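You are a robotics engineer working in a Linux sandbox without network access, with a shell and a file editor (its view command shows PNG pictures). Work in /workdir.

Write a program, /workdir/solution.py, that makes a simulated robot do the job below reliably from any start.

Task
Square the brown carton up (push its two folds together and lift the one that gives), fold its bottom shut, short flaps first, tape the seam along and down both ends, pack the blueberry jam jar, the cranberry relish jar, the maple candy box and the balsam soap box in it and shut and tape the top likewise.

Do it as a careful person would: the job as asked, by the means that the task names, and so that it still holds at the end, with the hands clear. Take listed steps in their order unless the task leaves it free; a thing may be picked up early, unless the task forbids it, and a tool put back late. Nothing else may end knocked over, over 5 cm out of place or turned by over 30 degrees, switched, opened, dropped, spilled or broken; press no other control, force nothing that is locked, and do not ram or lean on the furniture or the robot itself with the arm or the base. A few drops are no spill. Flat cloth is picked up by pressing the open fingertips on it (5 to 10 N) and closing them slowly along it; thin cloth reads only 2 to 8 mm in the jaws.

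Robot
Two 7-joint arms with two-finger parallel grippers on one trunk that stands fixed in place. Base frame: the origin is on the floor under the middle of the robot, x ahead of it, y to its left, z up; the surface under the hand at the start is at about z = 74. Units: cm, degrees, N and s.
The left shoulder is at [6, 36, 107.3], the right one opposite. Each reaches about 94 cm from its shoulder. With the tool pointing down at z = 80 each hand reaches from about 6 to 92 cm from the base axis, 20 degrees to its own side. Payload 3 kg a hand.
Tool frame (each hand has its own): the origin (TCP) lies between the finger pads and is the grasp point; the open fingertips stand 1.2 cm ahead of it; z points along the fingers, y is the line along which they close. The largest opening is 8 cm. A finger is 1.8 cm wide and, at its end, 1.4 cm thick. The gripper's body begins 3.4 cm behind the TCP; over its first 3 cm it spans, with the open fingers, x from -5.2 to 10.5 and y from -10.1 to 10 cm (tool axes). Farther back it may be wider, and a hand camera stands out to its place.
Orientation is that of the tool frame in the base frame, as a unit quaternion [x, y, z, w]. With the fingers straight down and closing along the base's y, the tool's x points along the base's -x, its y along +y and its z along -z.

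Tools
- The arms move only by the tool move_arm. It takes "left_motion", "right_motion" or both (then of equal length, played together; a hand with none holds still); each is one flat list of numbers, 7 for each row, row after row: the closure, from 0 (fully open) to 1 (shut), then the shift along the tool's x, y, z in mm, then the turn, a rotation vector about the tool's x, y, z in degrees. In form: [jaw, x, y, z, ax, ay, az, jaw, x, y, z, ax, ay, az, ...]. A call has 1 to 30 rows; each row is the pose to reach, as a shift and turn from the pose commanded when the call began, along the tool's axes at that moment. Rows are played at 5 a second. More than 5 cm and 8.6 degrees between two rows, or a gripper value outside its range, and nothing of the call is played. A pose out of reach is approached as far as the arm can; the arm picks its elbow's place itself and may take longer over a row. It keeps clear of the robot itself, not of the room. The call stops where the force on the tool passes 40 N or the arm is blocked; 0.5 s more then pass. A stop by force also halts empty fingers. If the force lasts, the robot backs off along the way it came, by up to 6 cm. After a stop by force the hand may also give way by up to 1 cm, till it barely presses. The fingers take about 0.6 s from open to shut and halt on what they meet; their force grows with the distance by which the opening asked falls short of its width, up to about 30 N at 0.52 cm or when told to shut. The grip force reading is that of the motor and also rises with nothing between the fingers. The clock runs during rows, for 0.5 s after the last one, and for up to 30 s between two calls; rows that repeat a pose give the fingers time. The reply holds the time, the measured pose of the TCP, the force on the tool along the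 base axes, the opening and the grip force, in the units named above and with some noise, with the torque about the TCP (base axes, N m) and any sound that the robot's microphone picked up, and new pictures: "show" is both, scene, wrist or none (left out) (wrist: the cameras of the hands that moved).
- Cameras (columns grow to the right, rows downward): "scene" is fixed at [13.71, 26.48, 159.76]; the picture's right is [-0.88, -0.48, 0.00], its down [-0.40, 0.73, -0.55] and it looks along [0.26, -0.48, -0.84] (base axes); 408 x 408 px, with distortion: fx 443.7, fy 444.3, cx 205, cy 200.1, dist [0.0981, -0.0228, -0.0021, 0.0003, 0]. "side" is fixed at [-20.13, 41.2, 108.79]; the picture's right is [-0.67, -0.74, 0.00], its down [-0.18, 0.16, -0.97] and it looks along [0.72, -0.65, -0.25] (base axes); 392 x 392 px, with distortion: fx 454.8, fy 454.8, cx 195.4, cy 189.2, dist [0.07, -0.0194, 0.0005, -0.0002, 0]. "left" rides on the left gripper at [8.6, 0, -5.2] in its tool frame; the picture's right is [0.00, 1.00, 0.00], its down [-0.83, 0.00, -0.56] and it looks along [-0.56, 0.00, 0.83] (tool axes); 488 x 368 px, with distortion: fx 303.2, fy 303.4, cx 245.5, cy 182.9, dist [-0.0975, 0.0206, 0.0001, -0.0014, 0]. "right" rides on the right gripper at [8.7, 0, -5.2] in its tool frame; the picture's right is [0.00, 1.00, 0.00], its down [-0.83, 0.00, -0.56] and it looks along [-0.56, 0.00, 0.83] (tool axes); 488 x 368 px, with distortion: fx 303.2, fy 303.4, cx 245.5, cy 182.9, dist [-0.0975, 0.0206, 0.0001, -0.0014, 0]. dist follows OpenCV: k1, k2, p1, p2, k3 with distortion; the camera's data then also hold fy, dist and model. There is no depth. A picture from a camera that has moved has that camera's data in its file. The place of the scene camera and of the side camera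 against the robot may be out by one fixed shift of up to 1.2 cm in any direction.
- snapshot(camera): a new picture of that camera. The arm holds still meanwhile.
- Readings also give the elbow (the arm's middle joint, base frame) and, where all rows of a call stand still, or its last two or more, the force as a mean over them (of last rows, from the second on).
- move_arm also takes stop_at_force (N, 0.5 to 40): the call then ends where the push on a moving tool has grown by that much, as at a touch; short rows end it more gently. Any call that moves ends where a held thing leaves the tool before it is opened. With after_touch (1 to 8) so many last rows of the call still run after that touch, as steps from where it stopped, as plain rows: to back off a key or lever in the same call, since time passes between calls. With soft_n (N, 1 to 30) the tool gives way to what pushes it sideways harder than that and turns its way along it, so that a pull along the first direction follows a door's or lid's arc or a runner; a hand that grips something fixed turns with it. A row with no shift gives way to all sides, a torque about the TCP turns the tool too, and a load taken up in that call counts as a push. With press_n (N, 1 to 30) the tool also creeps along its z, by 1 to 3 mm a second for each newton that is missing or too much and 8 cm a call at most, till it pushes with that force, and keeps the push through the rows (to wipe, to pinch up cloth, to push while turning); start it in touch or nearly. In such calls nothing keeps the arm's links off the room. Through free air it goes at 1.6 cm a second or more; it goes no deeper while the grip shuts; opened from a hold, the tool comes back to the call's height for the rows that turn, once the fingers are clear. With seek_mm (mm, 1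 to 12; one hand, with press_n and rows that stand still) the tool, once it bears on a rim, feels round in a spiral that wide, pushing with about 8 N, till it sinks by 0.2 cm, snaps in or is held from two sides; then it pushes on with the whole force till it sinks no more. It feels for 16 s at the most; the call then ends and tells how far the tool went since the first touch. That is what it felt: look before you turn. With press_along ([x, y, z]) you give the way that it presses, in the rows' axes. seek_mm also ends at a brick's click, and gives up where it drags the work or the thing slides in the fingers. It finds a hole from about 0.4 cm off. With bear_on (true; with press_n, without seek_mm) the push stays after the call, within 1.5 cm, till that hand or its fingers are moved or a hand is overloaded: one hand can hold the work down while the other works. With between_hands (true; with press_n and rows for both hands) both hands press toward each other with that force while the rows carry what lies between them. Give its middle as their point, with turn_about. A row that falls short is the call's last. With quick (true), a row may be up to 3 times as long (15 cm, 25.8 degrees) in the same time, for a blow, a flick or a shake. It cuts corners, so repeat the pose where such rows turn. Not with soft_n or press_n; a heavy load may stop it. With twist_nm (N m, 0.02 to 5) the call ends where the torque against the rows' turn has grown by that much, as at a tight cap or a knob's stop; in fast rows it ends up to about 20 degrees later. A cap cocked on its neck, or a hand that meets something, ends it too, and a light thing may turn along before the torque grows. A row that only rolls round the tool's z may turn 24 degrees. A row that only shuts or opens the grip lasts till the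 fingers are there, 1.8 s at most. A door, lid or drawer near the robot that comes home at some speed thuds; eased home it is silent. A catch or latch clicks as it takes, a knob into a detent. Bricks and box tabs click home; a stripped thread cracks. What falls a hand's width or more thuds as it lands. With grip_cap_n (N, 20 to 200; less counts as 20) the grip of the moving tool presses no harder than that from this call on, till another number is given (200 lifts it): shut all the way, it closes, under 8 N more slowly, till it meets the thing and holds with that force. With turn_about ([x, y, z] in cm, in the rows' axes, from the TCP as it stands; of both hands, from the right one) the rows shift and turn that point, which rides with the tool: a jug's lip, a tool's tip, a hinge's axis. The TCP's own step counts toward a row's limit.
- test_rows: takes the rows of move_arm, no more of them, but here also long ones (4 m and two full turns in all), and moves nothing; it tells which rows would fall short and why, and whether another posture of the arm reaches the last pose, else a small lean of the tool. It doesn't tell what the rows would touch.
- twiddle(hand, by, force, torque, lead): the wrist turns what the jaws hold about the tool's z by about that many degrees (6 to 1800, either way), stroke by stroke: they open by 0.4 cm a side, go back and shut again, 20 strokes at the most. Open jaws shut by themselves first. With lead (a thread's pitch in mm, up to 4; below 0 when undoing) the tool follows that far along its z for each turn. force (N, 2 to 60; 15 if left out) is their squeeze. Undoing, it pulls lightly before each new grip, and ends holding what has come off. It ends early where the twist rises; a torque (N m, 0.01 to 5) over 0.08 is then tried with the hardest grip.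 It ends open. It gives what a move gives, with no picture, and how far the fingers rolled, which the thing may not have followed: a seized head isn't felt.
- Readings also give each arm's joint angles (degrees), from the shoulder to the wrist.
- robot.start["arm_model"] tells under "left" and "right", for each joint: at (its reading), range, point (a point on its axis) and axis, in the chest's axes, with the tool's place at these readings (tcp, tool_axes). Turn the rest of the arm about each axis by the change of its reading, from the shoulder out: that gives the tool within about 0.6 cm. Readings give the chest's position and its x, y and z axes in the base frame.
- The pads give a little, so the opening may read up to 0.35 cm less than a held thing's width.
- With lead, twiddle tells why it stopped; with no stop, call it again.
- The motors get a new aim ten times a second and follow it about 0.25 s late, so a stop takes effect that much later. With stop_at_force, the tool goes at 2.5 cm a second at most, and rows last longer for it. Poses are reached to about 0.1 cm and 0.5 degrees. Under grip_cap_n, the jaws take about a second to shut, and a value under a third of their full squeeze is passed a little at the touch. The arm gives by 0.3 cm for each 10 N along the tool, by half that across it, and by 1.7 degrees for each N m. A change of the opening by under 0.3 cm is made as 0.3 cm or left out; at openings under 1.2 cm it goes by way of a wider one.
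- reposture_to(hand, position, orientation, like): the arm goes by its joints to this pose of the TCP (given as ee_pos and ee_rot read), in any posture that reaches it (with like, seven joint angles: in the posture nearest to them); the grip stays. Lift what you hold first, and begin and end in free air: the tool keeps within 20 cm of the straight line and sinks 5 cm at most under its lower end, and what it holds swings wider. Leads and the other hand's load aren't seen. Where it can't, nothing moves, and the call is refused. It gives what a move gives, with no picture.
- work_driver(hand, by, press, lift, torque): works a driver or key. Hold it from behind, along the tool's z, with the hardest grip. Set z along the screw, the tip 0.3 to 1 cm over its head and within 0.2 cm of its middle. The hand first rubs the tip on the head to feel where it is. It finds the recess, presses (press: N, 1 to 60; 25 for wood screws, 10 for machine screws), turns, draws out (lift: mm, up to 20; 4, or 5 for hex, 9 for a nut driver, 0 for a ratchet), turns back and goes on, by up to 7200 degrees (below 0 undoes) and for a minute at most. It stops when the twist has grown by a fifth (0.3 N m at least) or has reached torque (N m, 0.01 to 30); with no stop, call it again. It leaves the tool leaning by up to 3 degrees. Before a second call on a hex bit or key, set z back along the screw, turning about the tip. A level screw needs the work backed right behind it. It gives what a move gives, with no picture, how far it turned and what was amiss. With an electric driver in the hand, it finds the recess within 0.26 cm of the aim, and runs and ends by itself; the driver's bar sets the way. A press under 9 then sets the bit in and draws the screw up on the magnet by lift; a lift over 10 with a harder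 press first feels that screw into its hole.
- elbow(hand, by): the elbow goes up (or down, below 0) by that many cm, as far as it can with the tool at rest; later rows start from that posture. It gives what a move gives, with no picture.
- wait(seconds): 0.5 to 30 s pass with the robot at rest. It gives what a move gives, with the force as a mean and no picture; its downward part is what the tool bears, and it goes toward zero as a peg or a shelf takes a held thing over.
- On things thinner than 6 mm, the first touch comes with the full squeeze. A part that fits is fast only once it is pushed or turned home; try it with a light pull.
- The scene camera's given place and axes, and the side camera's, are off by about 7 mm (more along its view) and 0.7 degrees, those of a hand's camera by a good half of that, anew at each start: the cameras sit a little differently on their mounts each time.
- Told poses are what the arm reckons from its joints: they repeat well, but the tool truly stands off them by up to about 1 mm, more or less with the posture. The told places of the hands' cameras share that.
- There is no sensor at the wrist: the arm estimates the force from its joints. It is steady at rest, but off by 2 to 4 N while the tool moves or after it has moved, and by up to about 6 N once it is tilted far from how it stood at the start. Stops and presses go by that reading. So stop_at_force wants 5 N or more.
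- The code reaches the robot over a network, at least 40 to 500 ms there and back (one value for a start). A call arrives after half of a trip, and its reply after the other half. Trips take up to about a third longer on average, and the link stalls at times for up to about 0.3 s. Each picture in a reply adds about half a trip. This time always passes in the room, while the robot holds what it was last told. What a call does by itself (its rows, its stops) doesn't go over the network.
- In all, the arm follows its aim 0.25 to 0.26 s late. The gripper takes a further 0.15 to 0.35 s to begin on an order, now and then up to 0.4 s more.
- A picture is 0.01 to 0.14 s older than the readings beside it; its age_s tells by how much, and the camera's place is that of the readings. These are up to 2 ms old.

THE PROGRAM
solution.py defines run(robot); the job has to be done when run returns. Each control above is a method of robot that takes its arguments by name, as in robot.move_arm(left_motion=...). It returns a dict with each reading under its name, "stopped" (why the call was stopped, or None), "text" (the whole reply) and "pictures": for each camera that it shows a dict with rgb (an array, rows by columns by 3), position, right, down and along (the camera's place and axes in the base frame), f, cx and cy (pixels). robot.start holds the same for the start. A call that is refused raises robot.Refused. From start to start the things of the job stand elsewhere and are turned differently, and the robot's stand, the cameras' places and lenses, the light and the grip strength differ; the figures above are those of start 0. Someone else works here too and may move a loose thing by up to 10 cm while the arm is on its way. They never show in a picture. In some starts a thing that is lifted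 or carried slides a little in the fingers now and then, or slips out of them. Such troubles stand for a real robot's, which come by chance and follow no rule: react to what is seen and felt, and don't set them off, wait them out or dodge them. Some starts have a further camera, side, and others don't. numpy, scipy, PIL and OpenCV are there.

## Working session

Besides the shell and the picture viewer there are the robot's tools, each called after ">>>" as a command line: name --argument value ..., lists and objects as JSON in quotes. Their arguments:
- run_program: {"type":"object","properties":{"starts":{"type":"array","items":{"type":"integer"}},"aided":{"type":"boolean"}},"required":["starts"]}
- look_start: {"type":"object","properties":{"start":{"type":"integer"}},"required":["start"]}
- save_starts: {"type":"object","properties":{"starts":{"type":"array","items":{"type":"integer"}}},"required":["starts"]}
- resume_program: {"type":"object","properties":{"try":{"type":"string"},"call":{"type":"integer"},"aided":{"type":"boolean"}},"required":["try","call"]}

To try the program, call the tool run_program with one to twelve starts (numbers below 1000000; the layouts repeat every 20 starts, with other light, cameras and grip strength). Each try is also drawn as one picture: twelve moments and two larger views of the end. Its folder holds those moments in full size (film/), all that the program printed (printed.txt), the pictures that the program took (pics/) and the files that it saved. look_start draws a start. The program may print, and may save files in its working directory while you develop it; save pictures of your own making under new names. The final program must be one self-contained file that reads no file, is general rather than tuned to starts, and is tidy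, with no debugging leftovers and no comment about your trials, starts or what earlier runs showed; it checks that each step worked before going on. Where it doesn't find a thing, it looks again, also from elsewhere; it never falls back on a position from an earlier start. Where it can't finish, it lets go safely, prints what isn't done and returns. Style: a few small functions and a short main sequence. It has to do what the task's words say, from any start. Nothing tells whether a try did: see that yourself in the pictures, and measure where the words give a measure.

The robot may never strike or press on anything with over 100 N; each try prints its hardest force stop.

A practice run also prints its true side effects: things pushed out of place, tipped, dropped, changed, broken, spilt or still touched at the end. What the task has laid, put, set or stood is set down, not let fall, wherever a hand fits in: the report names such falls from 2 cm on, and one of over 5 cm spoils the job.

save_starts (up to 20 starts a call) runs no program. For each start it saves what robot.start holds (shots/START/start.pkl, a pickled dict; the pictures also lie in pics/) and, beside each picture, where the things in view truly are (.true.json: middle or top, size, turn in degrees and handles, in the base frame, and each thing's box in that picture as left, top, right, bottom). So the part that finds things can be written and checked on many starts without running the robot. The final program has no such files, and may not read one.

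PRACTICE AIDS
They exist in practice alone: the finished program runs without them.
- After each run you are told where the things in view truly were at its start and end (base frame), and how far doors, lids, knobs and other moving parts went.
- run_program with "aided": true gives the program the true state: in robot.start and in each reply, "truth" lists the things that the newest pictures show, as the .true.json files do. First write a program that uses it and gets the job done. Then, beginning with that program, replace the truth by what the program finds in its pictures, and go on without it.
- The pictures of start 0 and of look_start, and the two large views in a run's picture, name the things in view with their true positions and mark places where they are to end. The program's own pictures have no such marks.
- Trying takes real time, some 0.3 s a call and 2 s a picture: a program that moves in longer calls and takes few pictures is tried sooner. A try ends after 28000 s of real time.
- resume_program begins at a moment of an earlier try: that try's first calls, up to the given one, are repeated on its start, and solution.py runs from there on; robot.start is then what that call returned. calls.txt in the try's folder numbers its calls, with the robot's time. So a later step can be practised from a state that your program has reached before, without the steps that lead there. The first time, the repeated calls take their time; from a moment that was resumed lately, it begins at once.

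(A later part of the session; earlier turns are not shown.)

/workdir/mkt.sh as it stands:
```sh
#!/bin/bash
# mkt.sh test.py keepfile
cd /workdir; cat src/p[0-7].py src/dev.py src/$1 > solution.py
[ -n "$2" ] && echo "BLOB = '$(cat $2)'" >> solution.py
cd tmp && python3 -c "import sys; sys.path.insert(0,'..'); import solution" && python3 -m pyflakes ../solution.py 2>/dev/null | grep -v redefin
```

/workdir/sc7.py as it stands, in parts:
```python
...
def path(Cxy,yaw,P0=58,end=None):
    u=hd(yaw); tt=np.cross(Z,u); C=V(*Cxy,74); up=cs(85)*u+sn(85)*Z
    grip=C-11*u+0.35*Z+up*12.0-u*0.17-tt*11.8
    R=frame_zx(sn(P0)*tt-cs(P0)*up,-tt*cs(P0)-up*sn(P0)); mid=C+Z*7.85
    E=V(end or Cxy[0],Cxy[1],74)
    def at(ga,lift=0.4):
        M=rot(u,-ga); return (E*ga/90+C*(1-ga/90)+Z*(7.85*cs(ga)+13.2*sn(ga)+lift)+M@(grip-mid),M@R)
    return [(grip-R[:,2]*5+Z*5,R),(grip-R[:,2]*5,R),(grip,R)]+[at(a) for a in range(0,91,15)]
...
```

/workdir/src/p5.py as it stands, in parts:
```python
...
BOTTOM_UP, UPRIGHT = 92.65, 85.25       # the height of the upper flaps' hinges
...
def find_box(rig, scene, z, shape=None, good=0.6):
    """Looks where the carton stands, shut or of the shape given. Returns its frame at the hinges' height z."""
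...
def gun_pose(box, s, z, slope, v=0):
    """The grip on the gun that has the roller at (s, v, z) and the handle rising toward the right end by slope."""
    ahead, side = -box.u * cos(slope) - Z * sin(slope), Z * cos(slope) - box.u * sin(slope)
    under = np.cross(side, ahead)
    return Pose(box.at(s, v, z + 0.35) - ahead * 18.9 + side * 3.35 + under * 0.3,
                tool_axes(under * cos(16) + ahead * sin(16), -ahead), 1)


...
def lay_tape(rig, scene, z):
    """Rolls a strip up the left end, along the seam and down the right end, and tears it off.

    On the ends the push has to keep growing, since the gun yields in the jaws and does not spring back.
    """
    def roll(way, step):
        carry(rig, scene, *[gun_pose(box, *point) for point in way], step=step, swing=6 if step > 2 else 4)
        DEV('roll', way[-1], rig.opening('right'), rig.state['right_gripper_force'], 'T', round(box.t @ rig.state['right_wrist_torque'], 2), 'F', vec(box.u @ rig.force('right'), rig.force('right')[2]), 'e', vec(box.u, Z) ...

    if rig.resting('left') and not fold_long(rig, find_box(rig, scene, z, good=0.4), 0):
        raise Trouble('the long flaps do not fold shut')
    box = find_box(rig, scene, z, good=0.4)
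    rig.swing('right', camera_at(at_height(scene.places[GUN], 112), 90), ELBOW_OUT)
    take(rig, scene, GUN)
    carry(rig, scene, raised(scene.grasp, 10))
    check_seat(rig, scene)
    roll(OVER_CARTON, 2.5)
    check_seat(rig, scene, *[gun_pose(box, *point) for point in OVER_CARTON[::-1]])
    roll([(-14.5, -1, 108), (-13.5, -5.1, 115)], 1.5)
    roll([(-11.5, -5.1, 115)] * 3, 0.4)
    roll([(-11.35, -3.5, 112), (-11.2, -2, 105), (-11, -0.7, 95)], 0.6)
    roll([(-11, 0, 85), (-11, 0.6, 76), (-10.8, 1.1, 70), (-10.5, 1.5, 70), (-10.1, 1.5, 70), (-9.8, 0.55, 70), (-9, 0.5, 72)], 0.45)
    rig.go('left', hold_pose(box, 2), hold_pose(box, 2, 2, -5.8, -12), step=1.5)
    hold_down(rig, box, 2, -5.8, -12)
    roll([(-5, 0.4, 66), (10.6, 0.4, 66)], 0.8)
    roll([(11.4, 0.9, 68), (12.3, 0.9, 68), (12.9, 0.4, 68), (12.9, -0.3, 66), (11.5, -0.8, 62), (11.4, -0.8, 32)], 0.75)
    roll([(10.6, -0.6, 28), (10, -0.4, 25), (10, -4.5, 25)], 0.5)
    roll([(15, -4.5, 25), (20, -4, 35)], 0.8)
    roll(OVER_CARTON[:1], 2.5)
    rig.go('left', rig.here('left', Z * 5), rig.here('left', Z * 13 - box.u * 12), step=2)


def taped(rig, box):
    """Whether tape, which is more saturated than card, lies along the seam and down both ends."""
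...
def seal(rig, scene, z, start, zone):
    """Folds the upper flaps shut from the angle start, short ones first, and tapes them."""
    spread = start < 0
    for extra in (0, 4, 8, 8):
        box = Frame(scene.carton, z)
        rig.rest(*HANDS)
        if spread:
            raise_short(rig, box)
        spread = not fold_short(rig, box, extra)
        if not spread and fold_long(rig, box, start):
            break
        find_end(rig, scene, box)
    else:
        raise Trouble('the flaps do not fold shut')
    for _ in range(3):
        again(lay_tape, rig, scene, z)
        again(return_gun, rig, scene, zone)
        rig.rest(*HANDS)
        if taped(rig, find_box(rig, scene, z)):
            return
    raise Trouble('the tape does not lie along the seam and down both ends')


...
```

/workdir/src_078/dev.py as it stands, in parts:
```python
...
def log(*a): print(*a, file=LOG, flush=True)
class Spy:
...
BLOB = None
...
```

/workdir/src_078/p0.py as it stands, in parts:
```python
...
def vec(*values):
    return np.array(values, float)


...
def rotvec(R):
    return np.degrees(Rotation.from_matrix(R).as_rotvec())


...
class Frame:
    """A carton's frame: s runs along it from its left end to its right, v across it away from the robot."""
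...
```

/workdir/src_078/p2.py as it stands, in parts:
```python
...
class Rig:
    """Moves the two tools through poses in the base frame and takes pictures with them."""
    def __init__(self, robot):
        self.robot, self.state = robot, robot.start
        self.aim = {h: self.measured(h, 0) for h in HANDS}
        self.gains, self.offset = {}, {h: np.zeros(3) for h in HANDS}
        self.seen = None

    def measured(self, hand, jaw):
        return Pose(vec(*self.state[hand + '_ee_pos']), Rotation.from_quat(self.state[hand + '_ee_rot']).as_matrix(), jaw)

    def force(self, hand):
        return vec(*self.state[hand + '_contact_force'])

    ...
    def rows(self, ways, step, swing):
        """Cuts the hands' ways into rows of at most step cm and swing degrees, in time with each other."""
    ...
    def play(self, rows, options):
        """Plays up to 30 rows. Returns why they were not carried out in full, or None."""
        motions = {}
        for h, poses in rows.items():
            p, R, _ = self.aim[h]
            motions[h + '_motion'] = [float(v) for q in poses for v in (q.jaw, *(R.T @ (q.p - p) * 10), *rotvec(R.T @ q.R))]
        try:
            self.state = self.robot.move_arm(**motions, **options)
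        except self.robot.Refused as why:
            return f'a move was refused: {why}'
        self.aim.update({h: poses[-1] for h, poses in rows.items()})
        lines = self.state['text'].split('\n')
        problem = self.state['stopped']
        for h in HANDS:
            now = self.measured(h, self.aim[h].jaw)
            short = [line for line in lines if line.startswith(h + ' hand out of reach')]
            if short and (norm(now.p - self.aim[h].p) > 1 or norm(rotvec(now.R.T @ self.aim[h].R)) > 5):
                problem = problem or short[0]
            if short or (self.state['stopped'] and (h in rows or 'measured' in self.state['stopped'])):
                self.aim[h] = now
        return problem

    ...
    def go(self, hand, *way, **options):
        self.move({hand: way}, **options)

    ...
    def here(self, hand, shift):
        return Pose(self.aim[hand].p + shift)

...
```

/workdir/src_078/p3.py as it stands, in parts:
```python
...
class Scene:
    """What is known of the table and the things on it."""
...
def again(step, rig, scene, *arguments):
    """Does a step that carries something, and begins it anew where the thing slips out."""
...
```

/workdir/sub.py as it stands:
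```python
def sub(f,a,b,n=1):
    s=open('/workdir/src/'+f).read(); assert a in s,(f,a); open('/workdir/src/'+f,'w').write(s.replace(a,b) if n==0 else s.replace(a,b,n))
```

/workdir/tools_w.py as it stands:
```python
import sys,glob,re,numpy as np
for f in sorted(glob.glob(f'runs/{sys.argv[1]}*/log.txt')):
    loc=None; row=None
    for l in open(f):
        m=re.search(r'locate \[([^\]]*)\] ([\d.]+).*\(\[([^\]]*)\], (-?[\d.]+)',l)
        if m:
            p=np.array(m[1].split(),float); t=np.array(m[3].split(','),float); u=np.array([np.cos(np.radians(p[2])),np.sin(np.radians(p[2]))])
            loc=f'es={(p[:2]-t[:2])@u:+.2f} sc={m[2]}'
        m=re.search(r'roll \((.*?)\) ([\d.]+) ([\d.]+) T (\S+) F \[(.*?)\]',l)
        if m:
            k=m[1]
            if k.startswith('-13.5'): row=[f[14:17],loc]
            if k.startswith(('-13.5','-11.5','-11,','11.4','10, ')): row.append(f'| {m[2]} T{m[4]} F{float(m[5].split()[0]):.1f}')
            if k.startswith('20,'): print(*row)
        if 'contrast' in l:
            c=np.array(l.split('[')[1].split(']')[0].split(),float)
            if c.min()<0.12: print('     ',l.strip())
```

```bash
cd /workdir; sed -n 133,143p runs/079_start226/calls.txt | tr '\n' ';'; grep -n "locate" runs/079_start226/log.txt | sed -n 4,5p | cut -c1-90; cat > src/t12.py <<'E'

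def run(robot):
    rig, scene = Rig(Spy(robot)), Scene(); RIG.append(rig)
    d = pickle.loads(zlib.decompress(base64.b64decode(BLOB))); CALLS[0] = 138
    rig.gains = d['gains']; rig.offset = d['offset']; scene.__dict__.update(d['scene'])
    box = Frame(PLACE, BOTTOM_UP); rig.aim['right'] = gun_pose(box, -15, 3, 100)
    def note(tag):
        s = rig.state
        log(tag, s['right_opening'], 'T', round(box.t @ s['right_wrist_torque'], 2), 'F', vec(box.u @ rig.force('right'), rig.force('right')[2]), 'e', vec(box.u, Z) @ (rig.measured('right', 0).p - rig.aim['right'].p),
            round(box.t @ rotvec(rig.measured('right', 0).R @ rig.aim['right'].R.T), 1), [round(q) for q in s['right_joint angles']], [l for l in s['text'].split('\n') if 'heard' in l])
    def roll(way, step, swing=4, fine=False):
        poses = [gun_pose(box, *p) for p in way]
        if fine:
            for q in rig.rows({'right': poses}, step, swing)['right']: rig.play({'right': [q]}, {}); note('  ')
        else: rig.go('right', *poses, step=step, swing=swing)
        if not fine: note(way[-1])
    roll([(-14.5, -1, 108), (-13.5, -5.1, 115)], 1.5)
    roll([(-11.5, -5.1, 115)], 0.4, fine=True)
    log('climb')
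    roll([(-11.35, -3.5, 112), (-11.2, -2, 105), (-11, -0.7, 95)], 0.6, fine=True)
    log('corner')
    roll([(-11, 0, 85), (-11, 0.6, 76), (-10.8, 1.1, 70), (-10.5, 1.5, 70), (-10.1, 1.5, 70), (-9.8, 0.55, 70), (-9, 0.5, 72)], 0.45, fine=True)
E
p=$(grep -B9 -m1 "roll (-15" runs/079_start226/log.txt | grep locate | tail -1 | sed 's/.*locate \[\([^]]*\)\].*/\1/' | awk '{print $1","$2","$3",0"}'); echo "PLACE = vec($p)" | tee -a src/t12.py; ./mkt.sh t12.py runs/079_start226/keep_3.txt; echo
```

```text
133 298.2 s move_arm;134 299.6 s move_arm;135 301.2 s move_arm;136 301.3 s snapshot;137 307.9 s move_arm;138 310.0 s move_arm;139 310.1 s snapshot;140 312.5 s move_arm;141 314.5 s move_arm;142 318.5 s move_arm;143 324.5 s move_arm;12:#92 locate [  47.52  -30.08 -114.05   -3.87] 0.69 bawa=93 tilt 90 ([47.9, -29.6, 92.1],
13:#102 locate [  46.75  -29.93 -118.3     2.76] 0.65 bawa=90 tilt 90 ([47.0, -29.8, 92.1]
PLACE = vec(45.82,-30.53,-113.71,0)
```

>>> resume_program --try "079_start226" --call 139

```text
start 226: the program ran to its end; ended at 353 s after 51 calls; force stops 0; side effects: gift carton back bottom is still touched; gift carton front bottom is still touched; gift gun is still touched; picture: runs/080_start226/film.png
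truly, at the start (base frame, cm): brown carton middle [61.3, -20.5, 74.2], turned -106.0 degrees; blueberry jam jar middle [73.5, 4.1, 76.8], turned 84.0 degrees; brown carton inside top [56.5, -19.1, 81.8], turned -106.0 degrees; cranberry relish jar middle [73.7, 13.9, 76.8], turned -109.0 degrees; maple candy box middle [60.0, 3.6, 75.5], turned 170.0 degrees; balsam soap box middle [55.7, 18.0, 75.5], turned 60.0 degrees; brown carton back bottom flap middle [48.2, -32.4, 75.1], turned to 0.0 degrees (shut 90.0, open 0.0); brown carton front bottom flap middle [52.3, -17.9, 74.2], turned to 0.0 degrees (shut 90.0, open 0.0); brown carton back wall middle [57.2, -34.9, 75.1], turned to 178.0 degrees (shut 90.0, open 0.0); brown carton left bottom flap middle [53.6, -14.7, 74.8], turned to 0.0 degrees (shut 90.0, open 0.0); brown carton right bottom flap middle [47.6, -35.8, 74.4], turned to -0.0 degrees (shut 90.0, open 0.0); brown carton left wall middle [62.3, -17.1, 74.8], turned to 2.0 degrees (shut 90.0, open 0.0); brown carton back top flap middle [66.3, -37.5, 75.1], turned to 0.0 degrees (shut 90.0, open 0.0); brown carton front top flap middle [70.3, -23.0, 74.2], turned to 0.0 degrees (shut 90.0, open 0.0); brown carton left top flap middle [70.9, -19.5, 74.8], turned to 0.0 degrees (shut 90.0, open 0.0); red tape gun middle [65.4, -55.4, 76.9], turned 10.0 degrees
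truly, at the end (base frame, cm): brown carton middle [39.7, -27.2, 87.1], turned -113.0 degrees; blueberry jam jar middle [73.5, 4.1, 76.8], turned 84.0 degrees; brown carton inside top [46.8, -30.3, 92.1], turned -113.0 degrees; cranberry relish jar middle [73.7, 13.9, 76.8], turned -109.0 degrees; maple candy box middle [68.0, 25.0, 75.5], turned 170.0 degrees; balsam soap box middle [55.7, 18.0, 75.5], turned 60.0 degrees; brown carton right bottom flap middle [43.8, -36.7, 92.2], turned to 91.9 degrees (shut 90.0, open 0.0); brown carton front bottom flap middle [43.2, -28.7, 92.7], turned to 90.4 degrees (shut 90.0, open 0.0); red tape gun middle [49.8, -21.7, 109.1], turned 67.0 degrees; brown carton back bottom flap middle [50.5, -31.3, 92.7], turned to 90.5 degrees (shut 90.0, open 0.0); brown carton right wall middle [42.4, -40.3, 87.1], turned to 91.8 degrees (shut 90.0, open 0.0); brown carton back wall middle [54.0, -32.8, 87.1], turned to 88.2 degrees (shut 90.0, open 0.0); brown carton left bottom flap middle [49.9, -23.3, 92.0], turned to 94.2 degrees (shut 90.0, open 0.0); brown carton right top flap middle [42.4, -40.3, 78.1], turned to 0.1 degrees (shut 90.0, open 0.0); brown carton front top flap middle [39.8, -27.3, 77.8], turned to 2.0 degrees (shut 90.0, open 0.0); brown carton left wall middle [51.3, -19.8, 87.1], turned to 91.8 degrees (shut 90.0, open 0.0)
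truly, parts that move: brown carton back bottom flap turns from 90 (shut) to 0 (open) degrees: 0 at the start, 0 to 90.5 on the way, 90.5 at the end; brown carton front bottom flap turns from 90 (shut) to 0 (open) degrees: 0 at the start, 0 to 90.4 on the way, 90.4 at the end; brown carton back wall turns from 90 (shut) to 0 (open) degrees: 178 at the start, 45 to 178 on the way, 88.2 at the end; brown carton left bottom flap turns from 90 (shut) to 0 (open) degrees: 0 at the start, -0.6 to 155.1 on the way, 94.2 at the end; brown carton right bottom flap turns from 90 (shut) to 0 (open) degrees: -0 at the start, -0.6 to 151.3 on the way, 91.9 at the end; brown carton left wall turns from 90 (shut) to 0 (open) degrees: 2 at the start, 2 to 135 on the way, 91.8 at the end; brown carton back top flap turns from 90 (shut) to 0 (open) degrees: 0 at the start, 0 to 4 on the way, 3.3 at the end; brown carton front top flap turns from 90 (shut) to 0 (open) degrees: 0 at the start, 0 to 2.5 on the way, 2 at the end
```

```bash
cd /workdir; cut -c1-130 runs/080_start226/log.txt | sed 's/  */ /g'
```

```text
(-13.5, -5.1, 115) 2.18 T -0.0 F [ 0.26 -4.8 ] e [-0.09 -0.01] 0.4 [-3, 51, 29, 67, 29, 124, 75] []
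 2.18 T 0.06 F [-0.03 -4.3 ] e [-0.09 -0.09] -0.1 [-3, 50, 29, 67, 29, 125, 75] []
 2.18 T 0.21 F [ 0.1 -4.7] e [-0.09 -0.01] 0.0 [-3, 50, 29, 68, 29, 124, 75] []
 2.18 T 0.43 F [-2.92 -3.8 ] e [-0.09 0.01] 0.6 [-4, 49, 29, 69, 29, 124, 74] []
 2.22 T 0.6 F [-3.13 -3.9 ] e [-0.21 -0.02] 0.9 [-5, 49, 31, 70, 28, 124, 74] []
 2.22 T 0.61 F [-3.5 -3.1] e [-0.23 -0.02] 1.0 [-6, 49, 30, 71, 28, 123, 73] ['heard: rip']
 2.3 T 0.59 F [-3. -4.2] e [-0.17 -0.07] 1.1 [-6, 48, 30, 72, 27, 124, 73] []
climb
 2.3 T 0.55 F [-3.88 -4.6 ] e [-0.17 -0.09] 0.6 [-6, 48, 30, 72, 28, 124, 72] []
 2.3 T 0.43 F [-3.47 -5.3 ] e [-0.18 -0.09] 0.6 [-7, 47, 31, 73, 28, 124, 72] []
 2.3 T 0.55 F [-2.83 -4.5 ] e [-0.16 -0.14] 0.6 [-7, 46, 31, 73, 28, 124, 71] []
 2.3 T 0.57 F [-2.88 -5.6 ] e [-0.17 -0.08] 0.7 [-8, 45, 31, 74, 28, 124, 71] []
 2.3 T 0.6 F [-2.84 -4.5 ] e [-0.16 -0.04] 0.7 [-9, 44, 31, 75, 29, 124, 69] []
 2.3 T 0.57 F [-2.38 -5.1 ] e [-0.17 -0.09] 0.6 [-9, 44, 32, 76, 29, 124, 68] []
 2.3 T 0.58 F [-2. -5.9] e [-0.12 -0.06] 0.6 [-10, 42, 32, 76, 29, 124, 67] []
 2.3 T 0.42 F [-1.53 -5.5 ] e [-0.19 -0.06] 0.4 [-10, 42, 32, 77, 29, 124, 66] []
 2.3 T 0.62 F [-3.32 -3.8 ] e [-0.13 -0.06] 0.6 [-11, 40, 32, 78, 29, 124, 64] []
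 2.3 T 0.54 F [-1.81 -5. ] e [-0.18 -0.04] 0.4 [-12, 40, 32, 79, 30, 124, 64] []
 2.3 T 0.56 F [-1.85 -5.4 ] e [-0.16 -0.08] 0.6 [-13, 39, 32, 80, 30, 124, 62] []
 2.3 T 0.61 F [-2.07 -4.3 ] e [-0.11 -0.02] 0.7 [-14, 38, 33, 81, 30, 124, 60] []
 2.3 T 0.33 F [-2.71 -4.4 ] e [-0.13 -0.04] 0.6 [-14, 37, 33, 82, 30, 124, 58] []
 2.3 T 0.37 F [-2.87 -5.5 ] e [-0.18 -0.1 ] 0.6 [-15, 36, 33, 83, 30, 124, 57] []
 2.3 T 0.58 F [-2.66 -4.1 ] e [-0.23 -0.08] 0.4 [-16, 35, 33, 84, 30, 124, 55] []
 2.3 T 0.46 F [-2.26 -4.9 ] e [-0.21 -0.05] 0.4 [-17, 34, 33, 85, 31, 124, 54] []
 2.3 T 0.32 F [-1.98 -4.9 ] e [-0.18 -0.05] 0.5 [-18, 33, 34, 85, 31, 124, 52] []
corner
 2.3 T 0.49 F [-2.28 -5.4 ] e [-0.18 -0.06] 0.5 [-18, 32, 34, 87, 31, 124, 50] []
 2.3 T 0.41 F [-3.21 -3.9 ] e [-0.15 -0.03] 0.6 [-19, 32, 34, 87, 31, 124, 49] []
 2.3 T 0.48 F [-4.39 -4. ] e [-0.2 -0.05] 0.4 [-20, 31, 34, 88, 31, 124, 47] []
 2.3 T 0.37 F [-3.31 -5. ] e [-0.17 -0.06] 0.5 [-20, 30, 34, 89, 31, 124, 46] []
 2.3 T 0.45 F [-2.62 -5.5 ] e [-0.16 -0.01] 0.5 [-21, 30, 34, 89, 32, 124, 44] []
 2.3 T 0.33 F [-2.39 -5.4 ] e [-0.18 -0.03] 0.5 [-22, 29, 34, 90, 32, 124, 43] []
 !169 move_arm in ['run', 'roll'] heard: snap, rip
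 2.3 T 0.52 F [-3.37 -4.7 ] e [-0.14 -0.05] 0.5 [-22, 28, 34, 91, 32, 124, 41] ['heard: snap, rip']
 2.3 T 0.38 F [-2.66 -3.7 ] e [-0.16 -0.07] 0.4 [-23, 28, 34, 92, 32, 124, 40] []
 2.3 T 0.33 F [-2.83 -4.7 ] e [-0.14 -0.03] 0.4 [-24, 27, 34, 92, 32, 124, 38] []
 2.3 T 0.46 F [-2.33 -4.7 ] e [-0.13 -0.06] 0.5 [-24, 27, 34, 93, 32, 124, 36] []
 2.3 T 0.41 F [-1.46 -3.7 ] e [-0.2 0.04] 0.1 [-25, 26, 34, 93, 32, 124, 35] []
 2.3 T 0.32 F [-2.72 -4.2 ] e [-0.11 -0.02] 0.2 [-25, 26, 34, 94, 32, 124, 34] []
 2.3 T 0.25 F [-1.62 -4.6 ] e [-0.1 -0.01] 0.0 [-26, 25, 34, 94, 32, 124, 32] []
 2.3 T 0.26 F [-0.84 -4.3 ] e [-0.15 -0.03] -0.2 [-26, 24, 34, 95, 32, 125, 31] []
 2.3 T 0.18 F [-2.82 -4.1 ] e [-0.11 -0.02] -0.1 [-27, 24, 34, 96, 32, 125, 29] []
 2.26 T 0.21 F [-1.24 -4.8 ] e [-0.16 -0.04] 0.3 [-28, 23, 34, 96, 32, 125, 27] []
 2.26 T 0.2 F [-1.43 -4.4 ] e [-0.15 0.01] 0.1 [-28, 23, 34, 97, 32, 125, 26] []
 2.26 T 0.35 F [-2.55 -3.2 ] e [-0.16 0.05] 0.3 [-29, 22, 34, 97, 33, 125, 24] []
 2.26 T 0.23 F [-2.2 -2.6] e [-0.16 0.05] 0.1 [-30, 22, 34, 98, 33, 125, 23] ['heard: rip']
 2.26 T 0.3 F [-1.79 -1.5 ] e [-0.14 -0.03] -0.0 [-30, 21, 34, 99, 33, 125, 21] []
 2.22 T -0.14 F [ 1.19 -4.5 ] e [-0.07 -0.02] -0.8 [-30, 21, 34, 99, 32, 126, 22] []
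 2.22 T -0.23 F [ 0.45 -5.6 ] e [-0.07 -0.02] -0.4 [-30, 21, 34, 98, 33, 126, 21] []
 2.22 T -0.13 F [ 1.32 -4.8 ] e [-0.13 -0.07] -0.1 [-31, 20, 34, 99, 32, 126, 21] []
 2.22 T -0.04 F [ 2.28 -4.8 ] e [-0.18 -0.02] 0.0 [-31, 21, 34, 99, 32, 126, 20] []
 2.18 T 0.08 F [ 1.19 -1.3 ] e [-0.11 0.09] 0.3 [-31, 21, 34, 100, 32, 126, 20] []
 2.18 T 0.16 F [1.97 6.5 ] e [-0.11 0.3 ] 0.6 [-31, 21, 34, 99, 32, 126, 19] []
 2.18 T 0.43 F [-0.43 8.9 ] e [-0.22 0.31] 1.3 [-31, 21, 34, 99, 32, 126, 20] ['heard: rip']
```

```bash
cd /workdir; python3 - <<'E'
import sys; sys.path.insert(0,'.')
from sub import sub
sub('p5.py',"""    roll([(-11.5, -5.1, 115)] * 3, 0.4)
    roll([(-11.35, -3.5, 112), (-11.2, -2, 105), (-11, -0.7, 95)], 0.6)
    roll([(-11, 0, 85), (-11, 0.6, 76), (-10.8, 1.1, 70), (-10.5, 1.5, 70), (-10.1, 1.5, 70), (-9.8, 0.55, 70), (-9, 0.5, 72)], 0.45)
""","""    rig.heard = ''
    roll([(-11.85, -5.1, 115)] * 3, 0.4)
    roll([(-11.45, -3.7, 114), (-11.05, -2.2, 107), (-10.7, -0.8, 96)], 0.6)
    roll([(-10.45, 0, 85), (-10.3, 0.6, 76), (-10.2, 1.1, 70), (-10.1, 1.5, 70),
          (-9.8, 1.5, 70), (-9.5, 0.55, 70), (-8.8, 0.5, 72)], 0.45)
""")
sub('p5.py',"""    roll([(15, -4.5, 25), (20, -4, 35)], 0.8)
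""","""    whole = 'snap' not in rig.heard
    roll([(15, -4.5, 25), (20, -4, 35)], 0.8)
""")
sub('p5.py',"""rig.here('left', Z * 13 - box.u * 12), step=2)
""","""rig.here('left', Z * 13 - box.u * 12), step=2)
    return whole
""")
sub('p5.py',"""and tears it off.

""","""and tears it off. Tells whether it is in one piece.

""")
sub('p5.py',"""    for _ in range(3):
        again(lay_tape, rig, scene, z)
""","""    for tries_left in (3, 2, 1, 0):
        whole = again(lay_tape, rig, scene, z)
""")
sub('p5.py',"if taped(rig, find_box(rig, scene, z)):","if taped(rig, find_box(rig, scene, z)) and (whole or not tries_left):")
sub('p2.py',"        self.seen = None\n","        self.seen, self.heard = None, ''\n")
sub('p2.py',"        problem = self.state['stopped']\n","        self.heard += ''.join(line for line in lines if line.startswith('heard'))\n        problem = self.state['stopped']\n")
E
./mkd.sh; echo built
```

```text
built
```

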